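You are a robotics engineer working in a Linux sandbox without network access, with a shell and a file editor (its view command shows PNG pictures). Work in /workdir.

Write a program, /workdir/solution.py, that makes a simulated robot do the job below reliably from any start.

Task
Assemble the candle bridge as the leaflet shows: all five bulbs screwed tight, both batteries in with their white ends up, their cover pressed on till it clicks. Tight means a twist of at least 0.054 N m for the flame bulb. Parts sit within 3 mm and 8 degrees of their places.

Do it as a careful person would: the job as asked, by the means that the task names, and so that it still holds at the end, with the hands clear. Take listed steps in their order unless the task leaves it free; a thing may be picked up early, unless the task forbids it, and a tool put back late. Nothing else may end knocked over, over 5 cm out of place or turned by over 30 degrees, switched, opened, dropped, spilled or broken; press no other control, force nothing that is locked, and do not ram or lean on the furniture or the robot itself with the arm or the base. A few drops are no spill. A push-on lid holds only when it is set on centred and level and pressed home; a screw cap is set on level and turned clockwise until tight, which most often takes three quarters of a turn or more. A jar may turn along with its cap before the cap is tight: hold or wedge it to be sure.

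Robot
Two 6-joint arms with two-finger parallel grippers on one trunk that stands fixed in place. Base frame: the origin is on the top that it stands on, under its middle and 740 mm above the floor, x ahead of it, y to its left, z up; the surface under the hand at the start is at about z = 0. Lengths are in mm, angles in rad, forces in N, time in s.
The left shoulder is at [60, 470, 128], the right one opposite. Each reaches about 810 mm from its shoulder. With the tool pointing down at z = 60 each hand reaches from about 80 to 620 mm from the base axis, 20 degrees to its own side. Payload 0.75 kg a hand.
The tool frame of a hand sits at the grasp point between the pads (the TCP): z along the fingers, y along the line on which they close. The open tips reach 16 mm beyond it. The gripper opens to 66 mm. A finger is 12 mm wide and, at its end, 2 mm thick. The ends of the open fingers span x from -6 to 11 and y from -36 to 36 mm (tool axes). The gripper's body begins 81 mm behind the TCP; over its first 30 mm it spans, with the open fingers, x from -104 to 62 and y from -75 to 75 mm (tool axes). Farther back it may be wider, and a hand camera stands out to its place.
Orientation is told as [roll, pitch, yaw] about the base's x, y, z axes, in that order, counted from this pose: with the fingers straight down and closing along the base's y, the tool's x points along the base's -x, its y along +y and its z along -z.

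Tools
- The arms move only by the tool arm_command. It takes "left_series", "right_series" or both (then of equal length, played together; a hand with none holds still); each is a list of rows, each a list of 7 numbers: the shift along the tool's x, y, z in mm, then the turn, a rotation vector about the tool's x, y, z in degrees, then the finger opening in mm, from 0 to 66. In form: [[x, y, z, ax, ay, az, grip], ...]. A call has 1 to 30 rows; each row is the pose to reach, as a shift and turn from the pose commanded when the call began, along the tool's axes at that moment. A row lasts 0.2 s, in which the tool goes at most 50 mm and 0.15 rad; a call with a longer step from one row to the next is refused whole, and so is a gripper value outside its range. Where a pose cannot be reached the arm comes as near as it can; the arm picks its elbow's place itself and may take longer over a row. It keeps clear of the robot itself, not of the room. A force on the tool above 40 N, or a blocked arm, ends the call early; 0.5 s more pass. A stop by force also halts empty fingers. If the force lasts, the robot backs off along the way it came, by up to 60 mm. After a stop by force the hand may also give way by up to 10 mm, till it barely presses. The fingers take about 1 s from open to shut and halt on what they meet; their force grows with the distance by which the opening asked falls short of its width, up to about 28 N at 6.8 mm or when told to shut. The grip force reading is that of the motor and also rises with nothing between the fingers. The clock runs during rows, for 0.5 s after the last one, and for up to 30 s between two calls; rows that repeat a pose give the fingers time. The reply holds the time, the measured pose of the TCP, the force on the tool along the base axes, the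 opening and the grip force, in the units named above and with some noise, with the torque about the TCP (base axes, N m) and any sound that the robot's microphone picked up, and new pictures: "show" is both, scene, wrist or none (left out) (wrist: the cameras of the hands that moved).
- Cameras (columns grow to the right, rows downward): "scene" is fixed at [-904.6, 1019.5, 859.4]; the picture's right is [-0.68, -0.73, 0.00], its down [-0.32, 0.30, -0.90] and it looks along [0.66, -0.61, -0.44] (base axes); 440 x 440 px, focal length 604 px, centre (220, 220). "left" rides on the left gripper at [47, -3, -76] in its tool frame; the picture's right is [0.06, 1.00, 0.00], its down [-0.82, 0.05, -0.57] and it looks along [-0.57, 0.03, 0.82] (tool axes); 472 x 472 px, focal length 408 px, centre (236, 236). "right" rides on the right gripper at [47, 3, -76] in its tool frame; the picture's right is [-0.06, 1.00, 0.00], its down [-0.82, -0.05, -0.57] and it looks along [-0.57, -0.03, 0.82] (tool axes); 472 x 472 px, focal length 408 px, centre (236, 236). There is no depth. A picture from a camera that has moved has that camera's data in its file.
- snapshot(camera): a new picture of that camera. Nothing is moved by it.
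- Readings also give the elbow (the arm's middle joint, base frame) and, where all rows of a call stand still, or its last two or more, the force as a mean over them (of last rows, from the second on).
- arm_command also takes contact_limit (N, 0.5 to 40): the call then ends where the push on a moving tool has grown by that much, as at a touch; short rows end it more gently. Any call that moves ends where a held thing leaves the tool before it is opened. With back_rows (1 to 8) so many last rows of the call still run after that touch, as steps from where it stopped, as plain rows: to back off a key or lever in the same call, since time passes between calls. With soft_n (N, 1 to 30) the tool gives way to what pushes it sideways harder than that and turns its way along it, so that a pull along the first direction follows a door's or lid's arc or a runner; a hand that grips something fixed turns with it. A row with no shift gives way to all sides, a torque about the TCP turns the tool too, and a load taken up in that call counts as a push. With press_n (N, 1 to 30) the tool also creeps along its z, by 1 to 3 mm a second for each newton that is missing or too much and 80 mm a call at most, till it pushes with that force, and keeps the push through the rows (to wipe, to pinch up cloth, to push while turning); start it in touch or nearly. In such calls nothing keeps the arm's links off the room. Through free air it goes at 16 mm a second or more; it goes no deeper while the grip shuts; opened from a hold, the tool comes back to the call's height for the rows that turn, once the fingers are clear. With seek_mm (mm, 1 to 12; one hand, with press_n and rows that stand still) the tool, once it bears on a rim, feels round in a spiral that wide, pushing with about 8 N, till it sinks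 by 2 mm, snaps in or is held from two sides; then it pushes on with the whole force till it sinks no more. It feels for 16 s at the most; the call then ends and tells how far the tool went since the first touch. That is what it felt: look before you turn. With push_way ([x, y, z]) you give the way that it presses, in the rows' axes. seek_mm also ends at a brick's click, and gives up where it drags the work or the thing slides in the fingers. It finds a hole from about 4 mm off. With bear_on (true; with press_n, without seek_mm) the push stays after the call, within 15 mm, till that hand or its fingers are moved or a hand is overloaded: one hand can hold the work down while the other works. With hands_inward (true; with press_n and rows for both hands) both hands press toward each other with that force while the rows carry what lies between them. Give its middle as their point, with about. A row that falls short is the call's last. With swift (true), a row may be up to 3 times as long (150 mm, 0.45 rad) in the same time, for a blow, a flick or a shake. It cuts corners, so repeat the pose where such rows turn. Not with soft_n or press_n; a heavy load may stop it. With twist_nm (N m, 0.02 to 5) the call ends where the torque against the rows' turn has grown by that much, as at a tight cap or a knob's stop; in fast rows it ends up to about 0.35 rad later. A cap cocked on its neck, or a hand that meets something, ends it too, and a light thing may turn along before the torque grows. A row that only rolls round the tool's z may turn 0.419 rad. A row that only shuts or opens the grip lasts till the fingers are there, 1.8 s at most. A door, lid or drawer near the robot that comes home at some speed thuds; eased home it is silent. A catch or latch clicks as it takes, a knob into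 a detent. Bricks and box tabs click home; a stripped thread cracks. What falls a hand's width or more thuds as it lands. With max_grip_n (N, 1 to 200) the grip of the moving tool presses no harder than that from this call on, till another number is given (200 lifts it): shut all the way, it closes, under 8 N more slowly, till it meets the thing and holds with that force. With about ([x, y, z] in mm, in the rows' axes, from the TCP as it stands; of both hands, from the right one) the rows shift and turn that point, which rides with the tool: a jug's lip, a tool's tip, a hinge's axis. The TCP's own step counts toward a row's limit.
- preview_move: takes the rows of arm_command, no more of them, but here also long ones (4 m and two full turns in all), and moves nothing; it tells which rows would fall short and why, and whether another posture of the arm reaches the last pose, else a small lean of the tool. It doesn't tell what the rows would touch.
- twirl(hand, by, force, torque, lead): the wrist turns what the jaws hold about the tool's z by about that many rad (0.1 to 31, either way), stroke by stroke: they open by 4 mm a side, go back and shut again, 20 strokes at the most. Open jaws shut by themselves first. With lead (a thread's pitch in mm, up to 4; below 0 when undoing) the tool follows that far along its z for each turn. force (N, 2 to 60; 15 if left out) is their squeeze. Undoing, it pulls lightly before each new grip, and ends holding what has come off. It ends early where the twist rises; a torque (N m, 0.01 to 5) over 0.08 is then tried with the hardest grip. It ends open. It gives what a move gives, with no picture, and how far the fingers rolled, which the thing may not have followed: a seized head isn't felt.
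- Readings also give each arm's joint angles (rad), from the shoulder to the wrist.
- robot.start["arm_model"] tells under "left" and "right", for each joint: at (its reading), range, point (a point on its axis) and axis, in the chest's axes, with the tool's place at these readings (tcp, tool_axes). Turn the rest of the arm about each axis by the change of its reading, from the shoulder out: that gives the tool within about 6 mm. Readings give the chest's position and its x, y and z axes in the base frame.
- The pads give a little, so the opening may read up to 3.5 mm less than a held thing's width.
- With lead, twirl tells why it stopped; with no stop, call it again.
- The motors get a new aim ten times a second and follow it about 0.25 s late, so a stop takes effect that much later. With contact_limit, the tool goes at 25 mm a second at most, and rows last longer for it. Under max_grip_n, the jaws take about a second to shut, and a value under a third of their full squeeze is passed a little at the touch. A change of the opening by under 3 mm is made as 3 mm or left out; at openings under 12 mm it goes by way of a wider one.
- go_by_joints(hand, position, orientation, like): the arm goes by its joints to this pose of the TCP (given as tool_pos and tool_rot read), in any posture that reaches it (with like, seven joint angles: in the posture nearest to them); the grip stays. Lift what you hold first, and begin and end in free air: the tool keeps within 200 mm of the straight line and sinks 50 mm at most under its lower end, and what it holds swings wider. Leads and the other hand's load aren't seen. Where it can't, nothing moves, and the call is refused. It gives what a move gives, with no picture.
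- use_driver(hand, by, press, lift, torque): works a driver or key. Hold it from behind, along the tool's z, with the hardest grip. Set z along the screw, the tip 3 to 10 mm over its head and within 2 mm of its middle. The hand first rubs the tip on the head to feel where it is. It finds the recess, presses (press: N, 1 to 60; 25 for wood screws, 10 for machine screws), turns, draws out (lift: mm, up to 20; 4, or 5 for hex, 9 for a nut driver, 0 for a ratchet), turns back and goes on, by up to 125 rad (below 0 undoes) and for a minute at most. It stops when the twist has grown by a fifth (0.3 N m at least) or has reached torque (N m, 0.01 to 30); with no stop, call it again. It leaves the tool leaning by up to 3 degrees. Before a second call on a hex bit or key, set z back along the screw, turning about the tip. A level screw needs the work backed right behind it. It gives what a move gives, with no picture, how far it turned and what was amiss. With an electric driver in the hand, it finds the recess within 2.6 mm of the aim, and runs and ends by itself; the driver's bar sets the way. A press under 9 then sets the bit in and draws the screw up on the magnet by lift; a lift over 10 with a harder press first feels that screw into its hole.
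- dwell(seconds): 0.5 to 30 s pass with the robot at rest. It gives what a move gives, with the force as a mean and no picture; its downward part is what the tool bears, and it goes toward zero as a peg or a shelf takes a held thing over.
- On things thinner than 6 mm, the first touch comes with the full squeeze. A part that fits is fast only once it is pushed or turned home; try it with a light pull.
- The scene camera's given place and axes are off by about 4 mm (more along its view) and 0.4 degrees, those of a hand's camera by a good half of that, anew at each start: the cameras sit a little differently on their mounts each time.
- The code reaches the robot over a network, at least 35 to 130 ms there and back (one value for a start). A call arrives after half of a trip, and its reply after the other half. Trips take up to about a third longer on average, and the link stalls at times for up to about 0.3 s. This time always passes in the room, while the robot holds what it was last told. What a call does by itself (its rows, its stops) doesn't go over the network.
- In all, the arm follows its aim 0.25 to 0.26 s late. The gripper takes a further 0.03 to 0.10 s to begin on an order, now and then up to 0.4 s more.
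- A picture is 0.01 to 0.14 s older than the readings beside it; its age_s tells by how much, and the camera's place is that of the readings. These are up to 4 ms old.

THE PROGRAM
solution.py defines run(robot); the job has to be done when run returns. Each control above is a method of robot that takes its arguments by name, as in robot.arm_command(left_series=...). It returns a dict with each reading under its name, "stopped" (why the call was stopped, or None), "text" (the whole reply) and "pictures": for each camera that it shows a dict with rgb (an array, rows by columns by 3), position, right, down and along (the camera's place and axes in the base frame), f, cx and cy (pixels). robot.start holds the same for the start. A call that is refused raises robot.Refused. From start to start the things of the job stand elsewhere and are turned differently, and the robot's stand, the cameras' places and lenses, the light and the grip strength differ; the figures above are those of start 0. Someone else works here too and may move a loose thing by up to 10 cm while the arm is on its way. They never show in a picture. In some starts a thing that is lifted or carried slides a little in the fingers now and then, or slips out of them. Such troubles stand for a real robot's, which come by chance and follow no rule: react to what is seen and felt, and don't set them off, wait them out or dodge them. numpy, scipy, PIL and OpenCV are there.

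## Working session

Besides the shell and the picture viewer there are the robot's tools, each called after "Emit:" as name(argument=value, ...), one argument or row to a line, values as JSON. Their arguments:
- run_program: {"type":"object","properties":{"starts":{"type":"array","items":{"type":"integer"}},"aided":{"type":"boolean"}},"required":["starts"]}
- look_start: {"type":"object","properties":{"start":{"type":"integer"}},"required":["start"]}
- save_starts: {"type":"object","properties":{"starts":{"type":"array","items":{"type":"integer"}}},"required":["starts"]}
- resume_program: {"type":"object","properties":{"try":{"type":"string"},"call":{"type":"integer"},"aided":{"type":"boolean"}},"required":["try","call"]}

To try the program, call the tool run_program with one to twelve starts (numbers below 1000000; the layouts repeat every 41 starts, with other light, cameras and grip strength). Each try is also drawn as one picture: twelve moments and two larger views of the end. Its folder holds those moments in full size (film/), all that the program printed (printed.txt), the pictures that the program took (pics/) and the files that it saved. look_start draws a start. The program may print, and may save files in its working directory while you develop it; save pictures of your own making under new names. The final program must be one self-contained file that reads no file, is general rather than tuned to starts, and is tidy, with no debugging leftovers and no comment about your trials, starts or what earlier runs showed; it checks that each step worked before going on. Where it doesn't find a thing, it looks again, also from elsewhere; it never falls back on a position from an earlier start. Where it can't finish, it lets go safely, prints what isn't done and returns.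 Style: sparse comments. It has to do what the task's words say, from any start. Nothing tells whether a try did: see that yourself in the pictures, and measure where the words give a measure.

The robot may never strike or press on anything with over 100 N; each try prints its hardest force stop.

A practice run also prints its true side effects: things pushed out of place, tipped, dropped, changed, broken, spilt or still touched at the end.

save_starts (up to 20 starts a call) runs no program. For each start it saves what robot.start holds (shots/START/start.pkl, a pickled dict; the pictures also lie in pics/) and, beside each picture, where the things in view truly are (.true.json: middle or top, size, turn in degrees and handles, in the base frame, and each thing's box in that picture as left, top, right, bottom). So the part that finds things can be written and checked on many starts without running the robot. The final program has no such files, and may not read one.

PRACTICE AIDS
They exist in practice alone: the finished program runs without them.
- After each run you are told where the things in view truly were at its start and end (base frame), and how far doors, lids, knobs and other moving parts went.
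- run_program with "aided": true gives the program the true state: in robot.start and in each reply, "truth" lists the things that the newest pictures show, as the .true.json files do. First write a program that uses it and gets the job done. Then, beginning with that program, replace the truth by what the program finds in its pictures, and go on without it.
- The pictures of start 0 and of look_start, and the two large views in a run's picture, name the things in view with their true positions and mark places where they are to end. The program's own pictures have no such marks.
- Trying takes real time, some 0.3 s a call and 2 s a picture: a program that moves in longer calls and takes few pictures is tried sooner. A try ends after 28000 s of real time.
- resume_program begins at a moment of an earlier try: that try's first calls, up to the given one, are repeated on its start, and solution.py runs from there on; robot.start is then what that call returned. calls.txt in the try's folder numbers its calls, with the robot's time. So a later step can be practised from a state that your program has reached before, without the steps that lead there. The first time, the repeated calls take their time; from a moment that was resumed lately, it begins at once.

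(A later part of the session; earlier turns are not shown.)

```bash
cd /workdir && cat src/a_base.py src/b_shapes.py src/d_arm.py
```

```text
"""Assemble the candle bridge: batteries, cover, collars, sleeves, bulbs.

Lengths are in mm and angles in rad. A pose is a 4x4 matrix.
"""
import collections
import contextlib
import functools
import itertools

import cv2
import numpy as np
from scipy.optimize import least_squares, lsq_linear
from scipy.spatial import ConvexHull, cKDTree
from scipy.spatial.transform import Rotation

PI = np.pi
DEG = PI / 180
UP = np.array([0., 0., 1.])
EX = np.array([1., 0., 0.])


class Trouble(Exception):
    """A step did not go as planned."""


# ---------------------------------------------------------------- geometry

def rot(v):
    return cv2.Rodrigues(np.asarray(v, float))[0]


def rotvec(R):
    return Rotation.from_matrix(R).as_rotvec()


def rz(a):
    c, s = np.cos(a), np.sin(a)
    return np.array([[c, -s, 0], [s, c, 0], [0, 0, 1]])


def ry(a):
    c, s = np.cos(a), np.sin(a)
    return np.array([[c, 0, s], [0, 1, 0], [-s, 0, c]])


def pose(p=(0, 0, 0), R=None):
    T = np.eye(4)
    T[:3, 3] = p
    if R is not None:
        T[:3, :3] = R
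    return T


def inv(T):
    return pose(-T[:3, :3].T @ T[:3, 3], T[:3, :3].T)


def apply(T, P):
    return np.asarray(P, float) @ T[:3, :3].T + T[:3, 3]


def shifted(T, d):
    return pose(T[:3, 3] + d, T[:3, :3])


def raised(T, dz):
    return shifted(T, dz * UP)


def norm(v):
    return np.sqrt(np.einsum('...i,...i', v, v))


def unit(v):
    return np.asarray(v) / max(norm(v), 1e-9)


def wrap(a):
    return (a + PI) % (2 * PI) - PI


def heading(v):
    return np.arctan2(v[1], v[0])


def angle(a, b):
    return np.arccos(np.clip(np.dot(a, b), -1, 1))


def swing(a, b):
    """The smallest rotation that takes direction a to b."""
    axis = np.cross(a, b)
    return rot((unit(axis) if norm(axis) > 1e-6 else EX) * angle(a, b))


def hand_turn(yaw, tilt=0., roll=0.):
    """Fingers down, the camera facing along yaw; a tilt above 0 makes it look more downward."""
    return rz(yaw) @ ry(tilt) @ rot(roll * EX) @ np.diag([-1., 1, -1])


# -------------------------------------------------------------- kinematics

UPPER, FORE, HAND = np.array([59.55, 300.]), 300., 199.75
LIMITS = np.array([[-3.0, 3.0], [-1.2, 1.15], [.42, 2.75], [-2.0, 2.0], [.22, 2.15], [-2.98, 2.98]])


class Chain:
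    """Nominal kinematics of one arm."""

    def __init__(self, side):
        self.sign = -1. if side == 'left' else 1.
        self.shoulder = np.array([60., -470 * self.sign, 128.])

    def forward(self, q):
        s = self.sign
        waist = rz(s * q[0])
        fore = waist @ ry(q[1] + q[2])
        R = fore @ rz(s * q[3]) @ ry(q[4]) @ rz(s * q[5])
        elbow = self.shoulder + waist @ ry(q[1]) @ [UPPER[0], 0, UPPER[1]]
        return pose(elbow + FORE * fore[:, 2] + HAND * R[:, 2], R)

    def inverse(self, T, near=None):
        """Joint angles with the elbow up, or None where the pose is out of reach."""
        s = self.sign
        w = T[:3, 3] - HAND * T[:3, 2] - self.shoulder
        d, upper = norm(w), norm(UPPER)
        c = (d * d - upper ** 2 - FORE ** 2) / (2 * upper * FORE)
        if abs(c) > 1:
            return None
        bend, lean = np.arccos(c), np.arctan2(*UPPER)
        q2 = np.arctan2(norm(w[:2]), w[2]) - np.arctan2(FORE * np.sin(bend), upper + FORE * c) - lean
        W = (rz(heading(w)) @ ry(q2 + bend + lean)).T @ T[:3, :3]
        q = np.array([s * heading(w), q2, bend + lean, s * np.arctan2(W[1, 2], W[0, 2]),
                      np.arccos(np.clip(W[2, 2], -1, 1)), s * np.arctan2(W[2, 1], -W[2, 0])])
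        if near is not None:
            q[5] = near[5] + wrap(q[5] - near[5])
        return q

    def jacobian(self, q):
        T = self.forward(q)
        return np.array([difference(self.forward(q + d), T) for d in np.eye(6) * 1e-4]).T * 1e4


def difference(A, B):
    """Shift and rotation vector from pose B to pose A."""
    return np.r_[A[:3, 3] - B[:3, 3], rotvec(A[:3, :3] @ B[:3, :3].T)]


STIFFNESS = np.array([70., 440., 380., 130., 60., 17.]) * 1000


def lead(q, way):
    """How far the command must be ahead of the joints to move them this way against sag and friction."""
    load = (UPPER @ [np.cos(q[1]), np.sin(q[1])] + FORE * np.sin(q[1] + q[2])) / 400
    sag = np.array([0, .15 - 1.25 * load, -.4, 0, 0, 0])
    friction = np.array([.14, .35 + .63 * load, .42, .13, .15, .14])
    return (sag + way * friction) * DEG


# ------------------------------------------------------------------ shapes
# A body is a list of convex solids (points, colour), in the order in which they are painted.

def ring(r, z, x=0., y=0., n=32):
    a = np.arange(n) * 2 * PI / n
    return np.c_[x + r * np.cos(a), y + r * np.sin(a), np.full(n, z)]


def lathe(profile, x=0., y=0.):
    return np.vstack([ring(r, z, x, y) for r, z in profile])


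def box(xs, ys, zs):
    return np.array(list(itertools.product(xs, ys, zs)), float)


def block(xs, ys, zs, r=2.5):
    """A box with rounded edges."""
    corners = box(xs, ys, zs)
    out = np.sign(corners - corners.mean(0))
    ways = [unit(w) for w in itertools.product((0, 1), repeat=3) if any(w)]
    return np.vstack([corners + out * r * (w - 1) for w in ways])


def stadium(half, r, zs, y=0.):
    return np.vstack([ring(r, z, s * (half - r), y) for z in zs for s in (-1, 1)])


def moved(T, body):
    return [(apply(T, P), colour) for P, colour in body]


class Part:
    """A kind of loose part. Its frame is at its middle, with z up along its axis as it is fitted."""

    def __init__(self, name, mark, solids, mouths=(), faces=()):
        self.name, self.mark, self.solids, self.mouths, self.faces = name, mark, solids, mouths, faces
        self.points = np.vstack([P for P, _ in solids])
        self.reach, self.radius = self.points.max(0)[:2]
        self.half = -self.points[:, 2].min()
        self.round = self.reach < self.radius + 1
        self.reversible = len(mouths) == 2

    def body(self, eye):
        body = sorted(self.solids, key=lambda s: -max(s[0][:, 2].min() - eye[2], eye[2] - s[0][:, 2].max()))
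        ends = [(P, 'face') for P in self.faces if norm(eye) < 125] + [(P, 'hole') for P in self.mouths]
        return body + [(P, colour) for P, colour in ends if eye[2] / P[0, 2] > 1]


BATTERY = Part('battery', 'blue', [(lathe([(6.95, -25), (6.95, 10.7)]), 'blue'), (lathe([(7, 10.7), (7, 23.7)]), 'white')])
COVER = Part('cover', 'dark', [(stadium(27.7, 15.05, (-14.2, 14.2)), 'dark')], [stadium(24.9, 12.2, [-14.2])])
COLLAR = Part('collar', 'green', [(lathe([(17.95, -6.5), (19.5, -4.2), (19.5, -1.6)]), 'green'),
                                  (lathe([(19.5, -1.6), (19.5, 1.6)]), 'orange'),
                                  (lathe([(19.5, 1.6), (19.5, 4.2), (17.95, 6.5)]), 'green')],
              [ring(8.35, z) for z in (-6.5, 6.5)], [ring(17.95, z) for z in (-6.5, 6.5)])
SLEEVE = Part('sleeve', 'white', [(lathe([(11.05, -24), (11.05, 24)]), 'white')], [ring(8.27, z) for z in (-24, 24)])
BULB = Part('bulb', 'yellow', [(lathe([(3.5, -25.3), (4.5, -23.8), (4.5, -16.5)]), 'metal'),
                               (lathe([(6.8, -16.5), (9.15, -10.2), (9.4, 2.5), (1, 25.4)]), 'yellow')])
PARTS = BATTERY, COVER, COLLAR, SLEEVE, BULB

POST_X, POST_Y, HOLDER_Y, WELL_X, PLATE_TOP = 56. * np.arange(-2, 3), 30., -36., 13.5, 16.
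STEP_TOP = 66. - 18 * abs(np.arange(-2, 3))
POST_TOP = STEP_TOP + 62
PLATE = [(block((-140, 140), (-60, 60), (2, 16)), 'red'), (box((40, 110), (-46, -26), [16.1]), 'white')]
HOLDER = [(stadium(27, 14.5, (16, 42), HOLDER_Y), 'dark'), (stadium(24.35, 11.65, (42, 50), HOLDER_Y), 'dark')]
WELLS = [(ring(7.5, 50, s * WELL_X, HOLDER_Y), 'hole') for s in (-1, 1)]
STEPS = [(block((x - 27.8, x + 27.8), (4, 56), (16, z)), 'red') for x, z in zip(POST_X, STEP_TOP)]


def post(k, low):
    x, top = POST_X[k], POST_TOP[k]
    stem = [(lathe([(7.7, low), (7.7, top - 11)], x, POST_Y), 'post')] * int(low < top - 11)
    return stem + [(lathe([(7.8, max(low, top - 11)), (7.8, max(low, top - 2.2)), (6.5, top)], x, POST_Y), 'brass'),
                   (ring(4.8, top, x, POST_Y), 'hole')]


class Slot:
    """A part's place on the bridge: its pose there, and how far above that it first meets the bridge."""

    def __init__(self, part, at, entry, column=None):
        self.part, self.pose, self.entry, self.column = part, pose(at), entry, column


OUTSIDE_IN = 0, 4, 1, 3, 2
SLOTS = ([Slot(BATTERY, (s * WELL_X, HOLDER_Y, 43), 32) for s in (-1, 1)] + [Slot(COVER, (0, HOLDER_Y, 56.2), 27)]
         + [Slot(COLLAR, (POST_X[k], POST_Y, STEP_TOP[k] + 6.5), 62, k) for k in OUTSIDE_IN]
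         + [Slot(SLEEVE, (POST_X[k], POST_Y, STEP_TOP[k] + 37), 49, k) for k in OUTSIDE_IN]
         + [Slot(BULB, (POST_X[k], POST_Y, POST_TOP[k] + 16.5), 8.8, k) for k in OUTSIDE_IN])


def bridge_body(eye, seated=()):
    """The bridge with the parts that sit on it, given as {slot: pose}."""
    def solids(slot, above):
        body = moved(seated[slot], slot.part.solids)
        return [(np.maximum(P, [-999, -999, above]), colour) for P, colour in body if P[:, 2].max() > above]

    columns = []
    for k in np.argsort(-abs(POST_X - eye[0])):
        low, here = STEP_TOP[k], [slot for slot in SLOTS if slot.column == k and slot in seated]
        columns.append(STEPS[k])
        for slot in here:
            if slot.part is not BULB:
                columns += solids(slot, 0)
                low = min(seated[slot][2, 3] + slot.part.half, POST_TOP[k] - .5)
        columns += post(k, low) + [s for slot in here if slot.part is BULB for s in solids(slot, POST_TOP[k])]
    holder = HOLDER + WELLS
    for slot in sorted((slot for slot in seated if slot.column is None), key=lambda s: (s.part is COVER, -abs(s.pose[0, 3] - eye[0]))):
        holder = holder + solids(slot, 50 * (slot.part is BATTERY))
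    return PLATE + (columns + holder if eye[1] < 0 else holder + columns)


BOARD_X, BOARD_Y, BOARD_TOP = 149.5, 129.7, 8.
SLAB = (box((-BOARD_X, BOARD_X), (-BOARD_Y, BOARD_Y), (0, BOARD_TOP)), 'wood')
PEGS = [(lathe([(6.6, 8), (6.6, 22)], x, y), 'rack') for x, y in ((70, 75), (70, 20), (70, -35), (70, -90), (-10, 65))]
RACKS = [(box(*sides), 'rack') for sides in (((51, 79), (26, 104), (8, 24)), ((-23, 3), (17, 103), (8, 20)),
                                             ((-93, -67), (-43, 103), (8, 20)))]
LEAFLET = [(np.vstack([box((0, 193), (-210.5, 210.5), [0]), box((168, 193), (-210.5, 210.5), [265])]), 'white')]
TRUNK = [(lathe([(52, 0), (52, 60), (40, 330)]), 'dark')] + [
    (lathe([(r, 0), (r, z)], 60, y), 'dark') for y in (-470, 470) for r, z in ((102, 14), (68, 190))] + [
    (box((-135, 0), (y - 62, y + 62), (0, 62)), 'dark') for y in (-470, 470)]

TIP, PAD_X = 15.4, 3.
FINGER = np.vstack([box((-1.3, 8.7), (0, 1.65), [TIP]), box((-23.3, 20.7), (6.05, 29.5), [-46])])
KNUCKLE = box((-25, 24), (6.05, 42), (-46, -81))
PALM = [box((-104, 62), (-75, 75), (-81, -235)), box((30, 68), (-24, 24), (-64, -81))]


def pair(points, width):
    return [(points + [0, width / 2, 0]) * [1, s, 1] for s in (-1, 1)]


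def fingers_body(width):
    return [(P, 'finger') for P in pair(FINGER, width)]


def surface(body, spacing):
    """Points spread over the outside of a body."""
    points = []
    for P, _ in body:
        for corners in P[ConvexHull(P, qhull_options='QJ').simplices]:
            n = int(norm(corners - np.roll(corners, 1, 0)).max() / spacing) + 1
            a, b = np.nonzero(np.tri(n + 1))
            points.append(np.c_[n - a, a - b, b] @ corners / n)
    points = np.vstack(points)
    return points[np.unique(np.round(points / spacing), axis=0, return_index=True)[1]]




# ------------------------------------------------------------------ motion

class Arm:
    """One arm, moved in true coordinates through its calibration."""

    def __init__(self, robot, side):
        self.robot, self.side = robot, side
        self.chain = Chain(side)
        self.calibrated = False
        self.tune(np.zeros(15))
        self.opening, self.heard = 66., ''
        self.held = self.hold = self.grasp = None
        self.read(robot.start)
        self.command, self.ways = self.q + lead(self.q, 0), np.zeros(6)

    def tune(self, errors):
        """Set the joints' offsets, the camera's misfit on its mount and the shoulder's shift."""
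        s = self.chain.sign
        self.errors, self.offsets, self.base = errors, errors[:6], errors[12:]
        self.mount = pose((47.1, 2.8 * s, -75.9), rz(.0599 * s) @ ry(-.6129) @ rz(PI / 2)) @ pose(errors[6:9], rot(errors[9:12]))

    def read(self, reply):
        self.reply = reply
        q = np.delete(np.array(reply[self.side + '_joint angles'], float), 2)
        T = pose(reply[self.side + '_tool_pos'],
                 Rotation.from_euler('xyz', reply[self.side + '_tool_rot']).as_matrix() @ hand_turn(0))
        weight = np.repeat([.006, 1.], 3)
        A = np.vstack([self.chain.jacobian(q) * weight[:, None], np.eye(6)])
        b = np.r_[difference(T, self.chain.forward(q)) * weight, np.zeros(6)]
        self.q = q + np.linalg.lstsq(A, b, rcond=None)[0]
        self.width = reply[self.side + '_grip_width']
        self.force = np.array(reply[self.side + '_force'], float)
        self.twist = reply[self.side + '_ft_torque'][2]
        if reply.get('heard'):
            log('HEARD', reply['heard'])
            self.heard += reply['heard']

    def tool_at(self, q):
        return shifted(self.chain.forward(q + self.offsets), self.base)

    @property
    def tool(self):
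        return self.tool_at(self.q)

    def joints_for(self, T, near=None):
        q = self.chain.inverse(shifted(T, -self.base), near)
        if q is None:
            return None
        q = q - self.offsets
        return q if ((q >= LIMITS[:, 0]) & (q <= LIMITS[:, 1])).all() else None

    def send(self, commands, **options):
        """Play joint commands as rows; tells whether they all ran."""
        show = options.pop('show', 'none')
        todo = list(commands)
        while todo:
            start = self.chain.forward(self.command)
            rows, last, q = [], start, self.command
            while todo and len(rows) < 30:
                for share in (1, .5, .25, .1, .03):
                    aim = q + (todo[0] - q) * share
                    T = self.chain.forward(aim)
                    step = inv(last) @ T
                    turn = rotvec(step[:3, :3])
                    rolls = norm(turn[:2]) < 1e-6 and norm(step[:3, 3]) < 1e-6
                    if norm(step[:3, 3]) < 47 and norm(turn) < (.41 if rolls else .147):
                        break
                row = inv(start) @ T
                turn = rotvec(row[:3, :3])
                if norm(turn) > 2.6:
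                    break
                rows.append([float(v) for v in np.r_[row[:3, 3], turn / DEG, self.opening].round(4)])
                last, q = T, aim
                if share == 1:
                    todo.pop(0)
            try:
                reply = self.robot.arm_command(**{self.side + '_series': rows}, show='none' if todo else show, **options)
            except self.robot.Refused as refusal:
                raise Trouble(str(refusal)) from refusal
            self.read(reply)
            self.command = q
            if reply['stopped']:
                log('STOP', self.side, reply['stopped'], self.force)
                self.command = self.q + lead(self.q, 0)
                return False
        return True

    def follow(self, path, learn=1., rest=0, **options):
        """Take the joints along a path, one point a row. A share of the error that is left corrects later moves."""
        path = np.array(path)
        padded = np.vstack([self.q, self.q, path, path[-1]])
        ways = np.clip((padded[3:] - padded[:-3]) / (np.array([.03, .15, .12, .05, .05, .05]) * DEG), -1, 1)
        commands = [q + lead(q, way) for q, way in zip(path, ways)]
        preload = self.q + lead(self.q, ways[0])
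        if abs(preload - self.command).max() > .3 * DEG:
            commands.insert(0, preload)
        for way in ways:
            self.ways = np.where(abs(way) == 1, way, self.ways)
        done = self.send(commands + commands[-1:] * rest, **options)
        if done:
            self.command = self.command - learn * np.clip(path[-1] - self.q, -.04, .04) * abs(ways[-1])
        return done

    def relax(self, **options):
        """Stop pushing and stay where the hand is."""
        self.send([self.q + lead(self.q, 0)], **options)

    def pushing(self, q, force):
        """The command with which the hand, blocked at q, pushes straight down with this force."""
        torques = self.chain.jacobian(q)[2] * -force
        return q + lead(q, np.clip(torques / 500, -1, 1)) + torques / STIFFNESS

    def line(self, A, B, step=6., near=None):
        """Joint path along a straight line, or None if a part of it is out of reach."""
        d = difference(B, A)
        n = int(max(norm(d[:3]) / step, norm(d[3:]) / min(.12, step / 100))) + 1
        path = [self.q if near is None else near]
        for s in np.arange(1, n + 1) / n:
            path.append(self.joints_for(pose(A[:3, 3] + s * d[:3], rot(s * d[3:]) @ A[:3, :3]), path[-1]))
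            if path[-1] is None:
                return None
        return path[1:]

    def move(self, T, step=6., learn=.5, rest=1, **options):
        path = self.line(self.tool, T, step)
        if path is None:
            raise Trouble('out of reach')
        if not self.follow(path, learn, rest, **options):
            raise Trouble(self.reply['stopped'])

    def nudge(self, T, tip, step=2., learn=.7, **options):
        """A short move that is exact at this point of the tool: where the wrist can make up for them, the heavy joints do not turn back."""
        J = self.chain.jacobian(self.q + self.offsets)
        J[:3] += np.cross(J[3:].T, self.tool[:3, :3] @ tip).T
        error = difference(T @ pose(tip), self.tool @ pose(tip))
        weight, heavy = np.array([10, 10, 2, 60, 60, 60]), self.ways * [1, 1, 1, 0, 0, 0]
        A, b = np.vstack([J * weight[:, None], np.diag([60, 60, 10, 1, 1, 1])]), np.r_[error * weight, np.zeros(6)]
        change = lsq_linear(A, b, (np.where(heavy > 0, 0, -np.inf), np.where(heavy < 0, 0, np.inf)), 'bvls').x
        left = J @ change - error
        if left[2] > 1.2 or left[2] < -4 or norm(left[3:]) > 1.2 * DEG:
            change = np.linalg.lstsq(A, b, rcond=None)[0]
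        moving = abs(change) > .02 * DEG
        self.ways = np.where(moving, np.sign(change), self.ways)
        n, goal = int(norm(error[:3]) / step) + 1, self.q + change
        commands = [q + lead(q, self.ways * moving) for q in self.q + np.r_[1:n + 1, n][:, None] / n * change]
        if not self.send(commands, **options):
            raise Trouble(self.reply['stopped'])
        self.command = self.command - learn * np.clip(goal - self.q, -.04, .04) * moving
        return difference(self.tool @ pose(tip), T @ pose(tip))

    def roll(self, turn, **options):
        """Turn the last joint alone; above 0 is clockwise, seen from behind the hand."""
        n = int(abs(turn) / .35) + 1
        if not self.send([self.command + np.eye(6)[5] * self.chain.sign * turn * k / n for k in range(1, n + 1)], **options):
            raise Trouble(self.reply['stopped'])

    def paced(self, points, step=38.):
        """Rows along a chain of joint points, easing in and out."""
        points = np.array([self.q] + list(points))
        poses = [self.chain.forward(q) for q in points]
        gaps = np.array([difference(b, a) for a, b in zip(poses, poses[1:])])
        cost = np.r_[0, np.cumsum(np.maximum(norm(gaps[:, :3]) / step, norm(gaps[:, 3:]) / .138) + 1e-6)]
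        n = int(np.ceil(cost[-1] + 1.2))
        pace = np.ones(n)
        pace[0], pace[-1] = .5, .3
        at = np.cumsum(pace) / pace.sum() * cost[-1]
        return np.array([np.interp(at, cost, column) for column in points.T]).T

    def grip(self, opening, force=None, **options):
        self.opening = float(opening)
        if force:
            options['max_grip_n'] = force
        self.send([self.command], **options)

    def picture(self):
        if self.side not in self.reply.get('pictures', {}):
            self.send([self.command], show='wrist')
        return Picture(self, self.reply['pictures'][self.side])


ERRORS = np.r_[np.array([.7, .4, .5, 2.2, 1.4, 3.]) * DEG, 1.4, 1.4, 2.4, np.full(3, .2 * DEG), 3.3, 3., 1.3]


def fit_fingers(pictures):
    """Where the tool lies in the camera's frame, from the outlines of the open fingers."""
    arm = pictures[0].arm
    views = [(picture, arm.mount, np.zeros_like(picture.hidden)) for picture in pictures]
    fit = Fit(lambda eye: fingers_body(pictures[0].width), pose(), views, [2, 2, 2, .002, .002, .002],
              (25, 20, 16, 12, 9, 6, 4, 2.5, 2.5))
    fit.tool = inv(arm.mount) @ fit.pose
    return fit


def calibrate(sightings, fingers):
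    """Tune the arms so that their sightings of the bridge agree. Gives the bridge's pose and the worst misfit."""
    arms = list(fingers)
    middle = pose((0, 0, 50))
    scale = np.array([.3, .3, .4, .0015, .0015, .0015])
    weights = {arm: np.linalg.cholesky(fit.information * (fit.score > .6) / 20 + 1e-9 * np.eye(6)).T
               for arm, fit in fingers.items()}

    def misfit(z):
        for arm, errors in zip(arms, z[3:].reshape(-1, 15)):
            arm.tune(errors * ERRORS)
        bridge = pose((z[0], z[1], 0), rz(z[2])) @ middle
        return np.concatenate([difference(picture.camera @ seen @ middle, bridge) / scale for picture, seen in sightings]
                              + [weights[arm] @ difference(arm.mount @ fingers[arm].tool, pose()) for arm in arms] + [z[3:]])

    first = sightings[0][0].camera @ sightings[0][1]
    z = np.concatenate([first[:2, 3], [heading(first[:, 0])]] + [arm.errors / ERRORS for arm in arms])
    z = least_squares(misfit, z, loss='soft_l1', f_scale=3).x
    return pose((z[0], z[1], 0), rz(z[2])), abs(misfit(z)[:6 * len(sightings)]).max()
```

```bash
cd /workdir && cat src/e_world.py src/e_xfind.py
```

```text
# ------------------------------------------------------------------- world

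@functools.cache
def part_points(part):
    return surface(part.solids, 2.5)


@functools.cache
def bridge_points():
    posts = [s for k in range(5) for s in post(k, STEP_TOP[k])[:2]]
    return np.vstack([surface(PLATE[:1] + STEPS, 4.), surface(HOLDER + posts, 3.)])


class Thing:
    """A part and where it was last seen."""

    def __init__(self, part, T, score=1., views=()):
        self.part, self.pose, self.score, self.views = part, T, score, list(views)
        self.failed = collections.Counter()

    @property
    def at(self):
        return self.pose[:3, 3]


class World:
    """What is known of the table."""

    def __init__(self):
        self.bridge = self.leaflet = None
        self.boards, self.things, self.seated = [], [], {}
        self.leads, self.bridge_lost = [], False
        unknown = [(box((400, 420), (-300, 300), (0, 60)), 'white'), (box((520, 540), (-300, 300), (60, 265)), 'white')]
        self.fixed = np.vstack([surface(TRUNK, 12.), surface([(np.vstack([P for P, _ in unknown]), 'white')], 15.)])

    def furnish(self, boards, leaflet):
        self.boards, self.leaflet = boards, leaflet
        corners = np.array([(-1, -1, 1), (1, -1, 1), (1, 1, 1), (-1, 1, 1)]) * [BOARD_X, BOARD_Y, 3]
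        rim = np.linspace(corners, np.roll(corners, 1, 0), 100).reshape(-1, 3)
        self.fixed = np.vstack([surface(TRUNK, 12.), apply(leaflet, surface(LEAFLET, 9.))]
                               + [apply(T, np.vstack([surface(body, 3.), rim])) for T, body in boards])

    def body(self, eye):
        return bridge_body(eye, self.seated)

    def proud(self, slot):
        return self.seated[slot][2, 3] - slot.pose[2, 3]

    def lose(self, thing):
        if thing in self.things:
            self.things.remove(thing)
            self.leads.append((thing.part, thing.at))

    def missing(self, part):
        return max(sum(slot.part is part for slot in SLOTS) - sum(kind is part for kind, _ in self.placed()), 0)

    def floor(self, P, margin=0.):
        level = np.zeros(np.shape(P)[:-1])
        for T, _ in self.boards:
            level[(abs(apply(inv(T), P)[..., :2]) < [BOARD_X + margin, BOARD_Y + margin]).all(-1)] = BOARD_TOP
        return level

    def support(self, at):
        """The height of the table, board or bridge at this place."""
        local = apply(inv(self.bridge), at)[:2]
        tops = [P[:, 2].max() for P, _ in PLATE[:1] + STEPS if (abs(local - P[:, :2].mean(0)) < np.ptp(P[:, :2], axis=0) / 2).all()]
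        return max(tops, default=self.floor(np.array([at]))[0])

    def placed(self, without=None):
        """Kind and pose of all parts, loose or seated."""
        return ([(thing.part, thing.pose) for thing in self.things if thing is not without]
                + [(slot.part, self.bridge @ T) for slot, T in self.seated.items() if slot is not without])

    def obstacles(self, without=None, bridge=True):
        clouds = [self.fixed] + [apply(thing.pose, part_points(thing.part)) for thing in self.things if thing is not without]
        if bridge and self.bridge is not None:
            clouds += [apply(self.bridge @ T, part_points(slot.part)) for slot, T in self.seated.items() if slot is not without]
            clouds.append(apply(self.bridge, bridge_points()))
        return np.vstack(clouds)


class Gauge:
    """Measures how near the hand, with what it holds, comes to the obstacles and to the floor."""

    def __init__(self, world, cloud, opening, load=()):
        solids = list(load) + ([] if opening is None else pair(FINGER, opening) + pair(KNUCKLE, opening) + PALM)
        self.world, self.cloud = world, self.prepared(cloud)
        self.corners = np.vstack(solids)
        self.centres = np.array([(P.min(0) + P.max(0)) / 2 for P in solids])
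        self.radii = np.array([norm(P - centre).max() + 40 for P, centre in zip(solids, self.centres)])
        faces = [np.vstack([ConvexHull(P).equations, np.c_[np.eye(3), -P.max(0)], np.c_[-np.eye(3), P.min(0)]]) for P in solids]
        self.faces = [np.unique(E.round(4), axis=0) for E in faces]

    @staticmethod
    def prepared(cloud):
        return np.ascontiguousarray(np.c_[cloud, np.ones(len(cloud)), (cloud ** 2).sum(1)].T, np.float32)

    def gap(self, T, cloud=None):
        cloud = self.cloud if cloud is None else self.prepared(cloud)
        centres, back = apply(T, self.centres), inv(T)
        spheres = np.c_[-2 * centres, (centres ** 2).sum(1) - self.radii ** 2, np.ones(len(centres))]
        gap = 40.
        for faces, near in zip(self.faces, np.float32(spheres) @ cloud < 0):
            near = np.flatnonzero(near)
            if len(near):
                gap = min(gap, (np.float32(faces @ back) @ cloud[:4].take(near, 1)).max(0).min())
        return gap

    def height(self, T):
        P = apply(T, self.corners)
        return (P[:, 2] - self.world.floor(P, 4)).min()

    def room(self, T):
        return min(self.gap(T), self.height(T))


def plan_hop(arm, start, goal, gauge):
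    """The freest way up, across and down between two joint points, and how much room it has to spare."""
    ends = [arm.tool_at(start), arm.tool_at(goal)]
    rooms = [gauge.room(T) for T in ends]

    def lifted(q, level, pull):
        T = arm.tool_at(q)
        inward = unit((arm.chain.shoulder - T[:3, 3]) * [1, 1, 0])
        return arm.joints_for(shifted(T, UP * max(level - T[2, 3], 0) + pull * inward), q)

    def worst(points):
        least = np.inf
            for s in np.linspace(0, 1, int(abs(b - a).max() / .04) + 2)[1:]:
                T = arm.tool_at(a + (b - a) * s)
                need = min([22.] + [room - 1 + .25 * norm(T[:3, 3] - end[:3, 3]) for room, end in zip(rooms, ends)])
                least = min(least, gauge.room(T) - need)
                if least < best[0]:
                    return least
        return least

    best = (-np.inf, [])
    low = min(T[2, 3] for T in ends)
    for rise, pull in sorted(itertools.product((0, 40, 80, 120, 170, 220), (0, 50, 120, -70)), key=lambda w: w[0] + 1.5 * abs(w[1])):
        tops = [lifted(q, low + rise, pull) for q in (start, goal)]
        if all(q is not None for q in tops):
            steps = [lifted(q, min(low + rise, T[2, 3] + 30), 0) for q, T in zip((start, goal), ends)]
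            points = [q for q in (start, steps[0], tops[0], tops[1], steps[1], goal) if q is not None]
            slack = worst(points)
            if slack > best[0]:
                best = (slack, points)
            if slack >= 0:
                break
    return best


def plan_route(arm, goal, gauge):
    """Joint points from where the arm is to the goal, if need be by way of a place high in the open."""
    slack, points = plan_hop(arm, arm.q, goal, gauge)
    for (x, y), roll in itertools.product(((270, 90), (250, 200), (290, 370)), (goal[5], arm.q[5])):
        if slack < -3:
            hub = np.r_[arm.joints_for(pose((x, -arm.chain.sign * y, 240), hand_turn(-arm.chain.sign)))[:5], roll]
            hops = plan_hop(arm, arm.q, hub, gauge), plan_hop(arm, hub, goal, gauge)
            if min(hops[0][0], hops[1][0], gauge.room(arm.tool_at(hub)) - 22) > slack:
                slack, points = min(hops[0][0], hops[1][0]), hops[0][1] + hops[1][1]
    if slack < -12:
        raise Trouble('no free way for the arm')
    return [a + (b - a) * s for a, b in zip(points, points[1:]) for s in np.arange(1, 7) / 6]


def plan_view(arm, gauge, target, distance, yaw=0., tilt=0., roll=0., margin=20.):
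    """Joints for the free view of the target that is nearest to the one wished for; yaw counts from the arm's own way."""
    radial = heading(np.asarray(target) - arm.chain.shoulder)
    changes = itertools.product((0, .3, -.3, .6, -.6, 1, -1, 1.5, -1.5, 2.2, -2.2), (0, -.15, .15, -.3, .3, -.5, .5, -.8), (0, 25, -25, 55, -55, 95, -95, 150))
    for turn, lean, back in sorted(changes, key=lambda c: abs(c[0]) + 2.5 * abs(c[1]) + abs(c[2]) / 70):
        R = hand_turn(radial + yaw + turn, tilt + lean, roll)
        T = pose(target - R @ (arm.mount[:3, 2] * (distance + back) + arm.mount[:3, 3]), R)
        q = arm.joints_for(T)
        if q is not None and distance + back > 125 and -.6 < tilt + lean < .9 and gauge.room(T) >= margin:
            return q
    raise Trouble('no free view')


# ----------------------------------------------------------- finding parts

def may_hide(P, eye, point):
    """Whether a solid may stand between the eye and a point."""
    near = np.clip(point, P.min(0), P.max(0))
    return (eye - near) @ (point - near) <= 0


def cover_of(picture, world, without=None, point=None, margin=2, open_to=None):
    """The pixels that known things take up, but for those of one colour; given a point, only things that may hide it count."""
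    camera = picture.camera
    bodies = [(pose(), TRUNK), (world.leaflet, LEAFLET), (world.bridge, bridge_body(apply(inv(world.bridge), camera[:3, 3])))]
    solids = []
    for T, body in bodies + [(T, part.solids) for part, T in world.placed(without)]:
        if point is not None:
            ends = apply(inv(T), [camera[:3, 3], point])
            body = [(P, colour) for P, colour in body if may_hide(P, *ends)]
        solids += moved(inv(camera) @ T, body)
    taken = np.array([False] + [colour != open_to for _, colour in solids])[picture.paint(solids)[0]]
    return picture.hidden | grown(taken, margin)


def filling(picture, body, T, hidden):
    """How well the colours inside a body's outline agree with it, and over how many pixels."""
    solids = seen_from(picture.camera, body, T)
    labels = picture.paint(solids)[0] * ~hidden
    likes = np.concatenate([[]] + [picture.like(name)[labels == k] for k, (_, name) in enumerate(solids, 1) if name in picture.odds])
    return likes.sum(), len(likes)


def rest(world, part, at, R):
    """The pose in which a part that is turned by R rests at this place."""
    return pose((at[0], at[1], world.support(at) - (part.points @ R[2]).min()), R)


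def level(world, part, T):
    """The nearest pose in which the part stands or lies flat."""
    axis = T[:3, 2]
    flat = UP * np.sign(axis[2]) if abs(axis[2]) > .7 else unit(axis * [1, 1, 0])
    return rest(world, part, T[:3, 3], swing(axis, flat) @ T[:3, :3])


def postures(part, way):
    """The turns in which a part may lie about if it looks long in this direction."""
    turns = [rz(way)]
    if part is COVER:
        turns += [rz(way) @ rot(a * EX) for a in (PI / 2, -PI / 2, PI)]
    else:
        turns += [rz(way) @ ry(a) for a in ((PI / 2,) if part.reversible else (PI / 2, -PI / 2))]
    return turns + [ry(PI)] * (part is BATTERY)


def patches(picture, part, hidden):
    """Pixel lists of the unexplained patches that have this part's colour and about its size."""
    area = cv2.morphologyEx(np.uint8((picture.odds[part.mark] > 200) & ~hidden), cv2.MORPH_OPEN, np.ones((4, 4)))
    count, blobs = cv2.connectedComponents(cv2.morphologyEx(area, cv2.MORPH_CLOSE, np.ones((3, 3))))
    for k in range(1, count):
        uv = np.argwhere(blobs == k)[:, ::-1]
        at = picture.ground(uv.mean(0), 20)
        depth = apply(inv(picture.camera), at)[2]
        size = len(uv) * (depth / picture.f) ** 2 / (4 * part.reach * max(part.half, part.radius))
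        if .15 < size < 2.6 and -60 < at[0] < 640 and abs(at[1]) < 585 and depth < 520:
            yield uv


def guesses_at(picture, world, part, uv):
    P = picture.ground(uv[::3], part.radius)
    way = heading(np.linalg.eigh(np.cov(P[:, :2].T))[1][:, 1])
    for R in postures(part, way):
        middle = np.vstack([Q for Q, name in part.solids if name == part.mark]).mean(0) @ R.T
        lift = middle[2] - (part.points @ R[2]).min()
        places = {z: picture.ground(uv.mean(0), z + lift) - middle for z in (*STEP_TOP[2:], PLATE_TOP, BOARD_TOP, 0)}
        yield rest(world, part, places[min(places, key=lambda z: abs(world.support(places[z]) - z))], R)


def locate(world, part, T, pictures, without=None, reaches=(10, 7, 4, 2.5, 2.5), loose=1.):
    """Fit a resting part to the nearest pictures that show it. The score covers outline and colour."""
    views = []
    for picture in sorted(pictures, key=lambda p: norm(p.camera[:3, 3] - T[:3, 3])):
        uv, seen = picture.sees(T[:3, 3])
        if seen and len(views) < 5:
            hidden = cover_of(picture, world, without, T[:3, 3])
            if not pick(hidden, uv):
                views.append((picture, picture.camera, hidden))
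    flat = level(world, part, T)
    fits = [Fit(part.body, flat, views, [6 * loose, 6 * loose, 1.2] + [.005 if abs(flat[2, 2]) > .99 else .04] * 2 + [.2], reaches)]
    if part in (COLLAR, COVER):
        fits.append(Fit(part.body, T, views, [6 * loose, 6 * loose, 4, .2, .2, .2], reaches))
        fits[-1].score -= .04
    fit = max(fits, key=lambda f: f.score)
    fills = np.array([filling(picture, part.body, fit.pose, hidden) for picture, _, hidden in views] + [(0, 1)]).sum(0)
    fit.score *= min(fills[0] / fills[1] / .8, 1)
    fit.views = [picture for picture, _, _ in views if filling(picture, part.body, fit.pose, picture.hidden)[0] > 50]
    return fit


def discover(world, pictures, fresh=None, on_bridge=None):
    """Add the parts that these pictures show and that are not known yet. One kind may be sought on the bridge, too."""
    parts = [part for part in PARTS if any(slot.part is part and slot not in world.seated for slot in SLOTS)]
    for least in (.62, .45):
        for picture in pictures if fresh is None else fresh:
            hidden = cover_of(picture, world, margin=5)
            for part in parts:
                for uv in patches(picture, part, cover_of(picture, world, margin=5, open_to='red') if part is on_bridge else hidden):
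                    fits = [locate(world, part, T, pictures) for T in guesses_at(picture, world, part, uv)]
                    fit = max(fits, key=lambda f: f.score)
                    clash = any(norm(T[:3, 3] - fit.pose[:3, 3]) < .8 * min(part.radius, part.half) + .8 * min(other.radius, other.half)
                                for other, T in world.placed())
                    if fit.score > least and fit.count > 30 and not clash:
                        world.things.append(Thing(part, fit.pose, fit.score, fit.views))
```

```bash
cd /workdir && cat src/e_zplan.py src/f_survey.py
```

```text
# --------------------------------------------------------- choosing grasps

# Where along its axis a part is held, and how far the fingertips reach past that point.
HOLDS = {BATTERY: ((18, 6), (17, 4), (15, 2.3)), COVER: ((4, 9), (2, 5)), COLLAR: ((0, 4.2), (0, 2.5)),
         SLEEVE: ((12, 11), (10, 5.5), (6, 3)), BULB: ((-2, 9), (-2, 4), (-1, 2.3))}
SQUEEZE = {BATTERY: 20, COVER: 28, COLLAR: 20, SLEEVE: 14, BULB: 20}
LEANS = np.array([0, 10, 20, 30, 38, 45, 52, 70, 90, 135]) * DEG
SPINS = np.arange(24) * 15 * DEG
STANDOFF, BULB_OPENING = 55., 32.


class Grasp:
    """A way to hold a part, but for the spin about the part's axis."""

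    def __init__(self, part, lean, hold, lengthwise=False):
        self.lean = lean
        height, depth = HOLDS[part][hold]
        self.width = 2 * (part.reach if lengthwise else part.radius)
        self.spins = SPINS if part.round else np.array([0, PI]) + lengthwise * PI / 2
        R = hand_turn(0, lean)
        self.pose = pose(UP * height * (abs(lean) < 1.3) - R @ [0 if part is BULB and not lean else PAD_X, 0, TIP - depth], R)
        self.cost = 3 * abs(lean) + .6 * hold + .5 * lengthwise + 4 * (part is BULB and lean != 0)

    def at(self, spin):
        return pose(R=rz(spin)) @ self.pose

    def opening(self, slack):
        return min(self.width + slack, 66)


@functools.cache
def grasps(part):
    found = [Grasp(part, lean, hold, lengthwise) for lean in np.r_[LEANS, -LEANS[1:]]
             for hold in range(len(HOLDS[part])) for lengthwise in {False, not part.round}]
    return sorted(found, key=lambda grasp: grasp.cost)


def backed(T, distance):
    return shifted(T, -distance * T[:3, 2])


def strain(arm, T):
    """How awkward a pose is for the arm."""
    q = arm.joints_for(T)
    if q is None:
        return np.inf
    margin = np.minimum(q - LIMITS[:, 0], LIMITS[:, 1] - q)
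    if margin.min() < .05:
        return np.inf
    return 12 * (np.maximum([.2, .2, .75, .3, .3, .4] - margin, 0) ** 2).sum() + .15 * abs(q[5]) + .3 * abs(q[3])


class Site:
    """A place where a part is taken up or put down. Rates the hand's poses there."""

    def __init__(self, world, arm, T, without=None, rise=None):
        self.world, self.arm, self.pose, self.rise = world, arm, T, rise
        cloud = world.obstacles(without)
        self.cloud = cloud[norm(cloud - T[:3, 3]) < 340]
        self.gauges, self.rated = {}, {}

    def gauge(self, opening):
        if opening not in self.gauges:
            self.gauges[opening] = Gauge(self.world, self.cloud, opening)
        return self.gauges[opening]

    def rate(self, T, opening, limit, least=1.2):
        if T[2, 2] > -.53 or abs(T[2, 1]) > .55:
            return np.inf
        if self.rise is None:
            way = [backed(T, 20), backed(T, STANDOFF), raised(T, 25)]
        else:
            way = [raised(T, self.rise / 2), raised(T, self.rise)]
        gauge, cost, gap = self.gauge(opening), 0, 40
        for P in [T] + way:
            cost = max(cost, strain(self.arm, P))
            if cost + 9 / gap >= limit or (P is T and gauge.height(T) < 2 * least - 1.2):
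                return np.inf
            gap = min(gap, gauge.gap(P))
            if gap <= least:
                return np.inf
        return cost + 9 / gap

    def best(self, grasp):
        """Cost, spin and finger opening of the best use of this grasp here."""
        if grasp not in self.rated:
            best = (np.inf, None, None)
            for slack, extra in ((14, 0), (7, 1.)) if self.rise is None else ((6, 0),):
                for spin in grasp.spins:
                    cost = extra + self.rate(self.pose @ grasp.at(spin), grasp.opening(slack), best[0] - extra)
                    if cost < best[0]:
                        best = (cost, spin, grasp.opening(slack))
            self.rated[grasp] = best
        return self.rated[grasp]


class Seat(Site):
    """A slot of the bridge; there the hand's camera should also have the bridge in view."""

    def __init__(self, world, arm, slot):
        super().__init__(world, arm, world.bridge @ slot.pose, None, slot.entry + 10)
        self.marks = apply(world.bridge, bridge_points()[::40])

    def rate(self, T, opening, limit, least=1.2):
        X = apply(inv(raised(T, self.rise) @ self.arm.mount), self.marks)
        blindness = 5 * max(1 - (abs(X[:, :2]).max(1) < .55 * X[:, 2]).mean() / .1, 0)
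        return blindness + super().rate(T, opening, limit - blindness, least)


def framings(part, T):
    """The equivalent poses of a part from which its grasps are reckoned."""
    R = T[:3, :3]
    if part.round and abs(R[2, 2]) < .95:
        x = unit(UP - R[2, 2] * R[:, 2])
        R = np.c_[x, np.cross(R[:, 2], x), R[:, 2]]
    turns = [R, R @ ry(PI)] if part.reversible else [R]
    return [pose(T[:3, 3], R) for R in turns if R[2, 2] > -.5 or not part.reversible]


class Plan:
    """One arm's way to take a part from where it is to a target site."""

    def __init__(self, cost=np.inf, thing=None, start=None, grasp=None, spin=None, opening=None, target=None):
        self.cost, self.thing, self.start, self.grasp = cost, thing, start, grasp
        self.spin, self.opening, self.target = spin, opening, target


def sources(world, thing, arms, T):
    return [Site(world, arm, framed, thing) for arm in arms for framed in framings(thing.part, T)]


def plan_transfer(thing, origins, targets, limit=np.inf):
    """The cheapest plan from one of these sites to one of those, or None."""
    best = Plan(limit)
    for source, target in itertools.product(origins, targets):
        for grasp in grasps(thing.part) if source.arm is target.arm else ():
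            cost = grasp.cost + 1.5 * thing.failed[source.arm, grasp]
            if cost < best.cost and cost + source.best(grasp)[0] < best.cost:
                rating, spin, opening = source.best(grasp)
                cost += rating + target.best(grasp)[0]
                if cost < best.cost:
                    best = Plan(cost, thing, source.pose, grasp, spin, opening, target)
    return best if best.target else None


def free_spots(world, thing, arm):
    """Level places with room round them, the handiest for this arm first."""
    cloud = world.obstacles(thing)
    spots = np.array(list(itertools.product(np.arange(90., 520, 15), np.arange(-500., 501, 15), [0])))
    spots = spots[world.floor(spots, 32) == world.floor(spots, -32)]
    room = np.minimum(cKDTree(cloud[cloud[:, 2] < 120, :2]).query(spots[:, :2])[0], 545 - abs(spots[:, 1]))
    reach = norm(spots[:, :2] - arm.chain.shoulder[:2])
    cost = abs(reach - 370) / 40 + 300 / room + 9 * (room < 42)
    chosen = []
    for k in np.argsort(cost):
        if room[k] > 34 and len(chosen) < 5 and all(norm(spots[k] - spot) > 90 for spot in chosen):
            chosen.append(spots[k])
    return chosen


def resting_sites(world, thing, arm, aslant=False):
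    """Sites at which this arm could put the part down, spot by spot. Set down aslant, it is left to tip over."""
    part = thing.part
    for spot in free_spots(world, thing, arm):
        radial = heading(spot - arm.chain.shoulder)
        turns = [R for way in np.arange(4) * PI / 4 for R in postures(part, radial + way)
                 if R[2, 2] > -.5 and (R[2, 2] < .5 or (part is not BULB and not (part.round and way)))]
        turns = [rz(radial + way) @ ry(50 * DEG) for way in SPINS[::3]] if aslant else [R for R in turns if part is not COLLAR or R[2, 2] > .5]
        yield [Site(world, arm, rest(world, part, spot, R), thing, 25) for R in turns]


def plan_staging(world, thing, arms, targets):
    """A plan to put the part down so that it can be taken to a target from there, or None."""
    best, total = None, np.inf
    for arm in arms:
        origins = sources(world, thing, [arm], thing.pose)
        if any(origin.best(grasp)[0] < np.inf for grasp in grasps(thing.part) for origin in origins):
            for sites in resting_sites(world, thing, arm):
                for site in sites:
                    first = plan_transfer(thing, origins, [site], total)
                    second = first and plan_transfer(thing, sources(world, thing, arms, site.pose), targets, total - first.cost)
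                    if second:
                        best, total = first, first.cost + second.cost
                if best:
                    return best
    return None


def plan_strokes(world, arm, slot):
    """The tool's pose upright over a bulb at the start of a stroke, the stroke's length, and the arm's strain."""
    at = apply(world.bridge, slot.pose[:3, 3]) + UP * 6.5
    q = arm.joints_for(pose(at, hand_turn(heading(at - arm.chain.shoulder))))
    if q is None:
        return None, 0, np.inf
    gauge = Gauge(world, world.obstacles(slot), BULB_OPENING)
    poses = [arm.tool_at(np.r_[q[:5], arm.chain.sign * roll]) for roll in np.arange(-2.7, 2.71, .15)]
    runs = [list(run) for free, run in itertools.groupby(poses, lambda T: gauge.gap(T) > 1.5) if free]
    run = max(runs, key=len, default=[])
    if len(run) < 8:
        return None, 0, np.inf
    return run[0], .15 * (len(run) - 1), strain(arm, arm.tool_at(q))


# ------------------------------------------------------- moving the bridge

OVER_POSTS = 85.
BRIDGE_LOAD = [PLATE[0][0], np.vstack([P for P, _ in STEPS]), np.vstack([P for P, _ in HOLDER]),
               np.vstack([P for k in range(5) for P, _ in post(k, STEP_TOP[k])])]


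def awkwardness(bridge):
    """How hard it is for the hands to reach all places of a bridge that stands like this."""
    posts = apply(bridge, np.c_[POST_X, np.full(5, POST_Y), np.zeros(5)])
    far = [norm(posts[:, :2] - (60, side)).max() for side in (470, -470)]
    return max(far[0] - 560, 0) / 10 + max(far[1] - 530, 0) / 4 + max(160 - norm(posts).min(), 0) / 4


def stands(bridge):
    """Poses to which the bridge may be moved, the best first."""
    def cost(T):
        return awkwardness(T) + .6 * abs(wrap(heading(T[:, 0]) - heading(bridge[:, 0]))) + norm(T[:3, 3] - bridge[:3, 3]) / 200

    choices = itertools.product((255, 245, 268, 232, 282), (-40, -25, -55, -10, -70, 5, -85), (15, 5, 25, -5, 35), (0, PI))
    return sorted((pose((x, y, 0), rz(turn * DEG + flip)) @ pose((0, -POST_Y, 0)) for x, y, turn, flip in choices), key=cost)


def bridge_grips():
    for lean, step in ((0, 2), (.12, 2), (-.12, 2), (.24, 2), (-.24, 2)):
        for yaw in (0, PI):
            R = hand_turn(yaw, lean)
            yield pose((POST_X[step], POST_Y, STEP_TOP[step] - 5) - R @ [PAD_X, 0, 0], R)


def plan_haul(world, arms):
    """Arm, grip and way of the bridge to a good stand, as low over the table as the things round it allow."""
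    cloud, start = world.obstacles(bridge=False), world.bridge
    hull = Gauge(world, cloud[norm(cloud - (280, 0, 0)) < 420], None, BRIDGE_LOAD)
    hand = Gauge(world, cloud, 66)
    around = Gauge(world, world.obstacles(), 66)
    holds = [(strain(arm, raised(start @ G, OVER_POSTS)) + 12 * norm(G[:2, 2]), arm, G) for G in bridge_grips() for arm in arms
             if min(around.gap(raised(start @ G, z)) for z in (0, 40, 80)) > 1.2]
    holds = [(arm, G) for cost, arm, G in sorted(holds, key=lambda hold: hold[0]) if cost < np.inf]
    loose = [(thing.part, thing.pose) for thing in world.things]
    tight = min(hull.gap(raised(start, 5)), 7) - 1

    def way(goal, height, via):
        turn = wrap(heading(goal[:, 0]) - heading(start[:, 0]))
        middle = (start[:3, 3] + goal[:3, 3]) / 2 if via is None else np.r_[via, 0]
        keys = [np.r_[start[:2, 3], height, 0], np.r_[middle[:2], height, turn / 2 * (via is None)],
                np.r_[middle[:2], height, turn / (1 + (via is None))], np.r_[goal[:2, 3], height, turn]]
        keys = [np.r_[start[:3, 3], 0]] + keys
        points = [a + (b - a) * s for a, b in zip(keys, keys[1:])
                  for s in np.linspace(0, 1, int(max(norm((b - a)[:3]) / 12, abs(b - a)[3] / .07)) + 2)[1:] if abs(b - a).max() > 1e-6]
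        return [pose(p[:3], rz(p[3]) @ start[:3, :3]) for p in points]

    goals = [T for T in stands(start) if hull.gap(T) > 8 and not world.floor(apply(T, BRIDGE_LOAD[0]), 6).any()
             and all(hull.gap(T, apply(P, part.points)) > 30 for part, P in loose)][:12]
    for height in (6, 16, 32, 50, 72):
        for goal, via in itertools.product(goals, (None, (265, -30), (265, 30), (240, -20), (290, -20), (265, -70))):
            path = way(goal, height, via)
            if all(hull.gap(T) > tight and hull.height(T) > 2 for T in path if T[2, 3] >= height):
                for arm, G in holds:
                    joints = [arm.joints_for(T @ G) for T in path + [raised(goal, OVER_POSTS + 5)]]
                    if (all(q is not None for q in joints) and abs(np.diff(joints, axis=0)).max() < .6
                            and min(hand.gap(T @ G) for T in path) > 8):
                        return arm, G, path, goal
    raise Trouble('there is no way to move the bridge')
# ------------------------------------------------------------------ survey

SWEEP = (130, 170), (300, 170), (480, 200), (520, 400), (350, 340), (330, 480), (190, 370)


class Surveyor:
    """Moves the hands about in free air and finds out where things are."""

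    def __init__(self, robot):
        self.robot, self.world = robot, World()
        self.arms = [Arm(robot, side) for side in ('left', 'right')]
        self.recent, self.done, self.trouble = [], [], None
        self.searches = self.hauls = 0
        self.worker = self.arms[1]

    def gauge(self, arm, opening=None, without=None):
        load = [] if arm.held is None else [apply(arm.hold, arm.held.part.points)]
        return Gauge(self.world, self.world.obstacles(without), arm.width if opening is None else opening, load)

    def travel(self, arm, q, **options):
        if q is None:
            raise Trouble('out of reach')
        if not arm.follow(arm.paced(plan_route(arm, q, self.gauge(arm))), **options):
            raise Trouble(arm.reply['stopped'])

    def park(self, arm):
        q = arm.joints_for(pose((270, -arm.chain.sign * 370, 230), hand_turn(0)))
        if abs(q - arm.q).max() > .1:
            self.travel(arm, q)

    def take_turn(self, arm):
        for other in self.arms:
            if other is not arm:
                self.park(other)

    def look(self, arm, target, distance, *way, **options):
        self.take_turn(arm)
        self.travel(arm, plan_view(arm, self.gauge(arm), np.array(target, float), distance, *way, **options), rest=1, show='wrist')
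        return arm.picture()

    def sight_bridge(self, picture):
        """The bridge's pose in the camera's frame, or None."""
        guesses = match_bridge(picture, self.world.body, None, np.arange(24) * 15 * DEG)[:5]
        if self.world.bridge is not None:
            guesses = match_bridge(picture, self.world.body, self.world.bridge, (0, -.1, .1))[:1] + guesses
        for guess in guesses:
            fit = Fit(self.world.body, guess, [view_of(picture)], [40, 40, 20, .1, .1, .3], (20, 16, 12, 9, 6, 4, 2.5, 2.5), step=4)
            if fit.score > .68 and fit.count > 150:
                return inv(picture.camera) @ fit.pose
        return None

    def search_bridge(self, arm):
        for x, y in ((280, -15), (340, 70), (340, -100), (200, 70), (200, -100), (420, 0)):
            picture = self.look(arm, (x, y, 30), 380, 0, .1, margin=40)
            seen = self.sight_bridge(picture)
            if seen is not None:
                return picture, seen
        raise Trouble('the bridge was not found')

    def calibrate(self):
        """Look at the bridge from many sides with each hand. Gives the pictures."""
        for _ in range(3):
            sightings, fingers = [], {}
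            for arm in self.arms:
                sightings.append(self.search_bridge(arm))
                fingers[arm] = fit_fingers([sightings[-1][0]])
                self.world.bridge = calibrate(sightings, fingers)[0]
                for way in ((300, -1.6, .3, .15), (260, -.9, -.35, -.1), (320, -.3, .55, .1), (250, .3, .1, -.2),
                            (300, .9, -.35, .15), (280, 1.6, .4, -.1)):
                    picture = self.look(arm, apply(self.world.bridge, (0, 0, 50)), *way, margin=30)
                    seen = self.sight_bridge(picture)
                    if seen is not None:
                        sightings.append((picture, seen))
                        self.world.bridge = calibrate(sightings, fingers)[0]
                fingers[arm] = fit_fingers([picture for picture, _ in sightings if picture.arm is arm])
                arm.calibrated = True
            self.world.bridge, worst = calibrate(sightings, fingers)
            log('calibration', len(sightings), worst, [f.score for f in fingers.values()], self.world.bridge[:2, 3])
            if worst < 8 and len(sightings) >= 11:
                return [picture for picture, _ in sightings]
        raise Trouble('the views of the bridge do not agree')

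    def sweep(self, arm, yaw=0.):
        """Pictures of all of this arm's side of the table."""
        return [self.look(arm, (x, -arm.chain.sign * y, 10), 310, yaw, .15, margin=35) for x, y in SWEEP]

    def find_furniture(self, pictures):
        def refine(solids, T):
            return Fit(lambda eye: solids, T, [view_of(p) for p in pictures if norm(p.camera[:3, 3] - T[:3, 3]) < 500],
                       [5, 5, .01, 1e-4, 1e-4, .03], (16, 12, 9, 6, 4, 3), step=6).pose

        boards = []
        for sign, extras in ((1, PEGS), (-1, RACKS)):
            T = find_on_ground(pictures, ('wood', 'rack'), (-BOARD_X, BOARD_X), (-BOARD_Y, BOARD_Y), lambda P: P[..., 1] * sign > 0)
            boards.append((refine([SLAB] + extras, T), extras))
        T = find_on_ground(pictures, ('white', 'red', 'dark'), (0, 90), (-210, 210), lambda P: (abs(P[..., 0] - 490) < 130) & (abs(P[..., 1]) < 200))
        self.world.furnish(boards, refine(LEAFLET, T))
```

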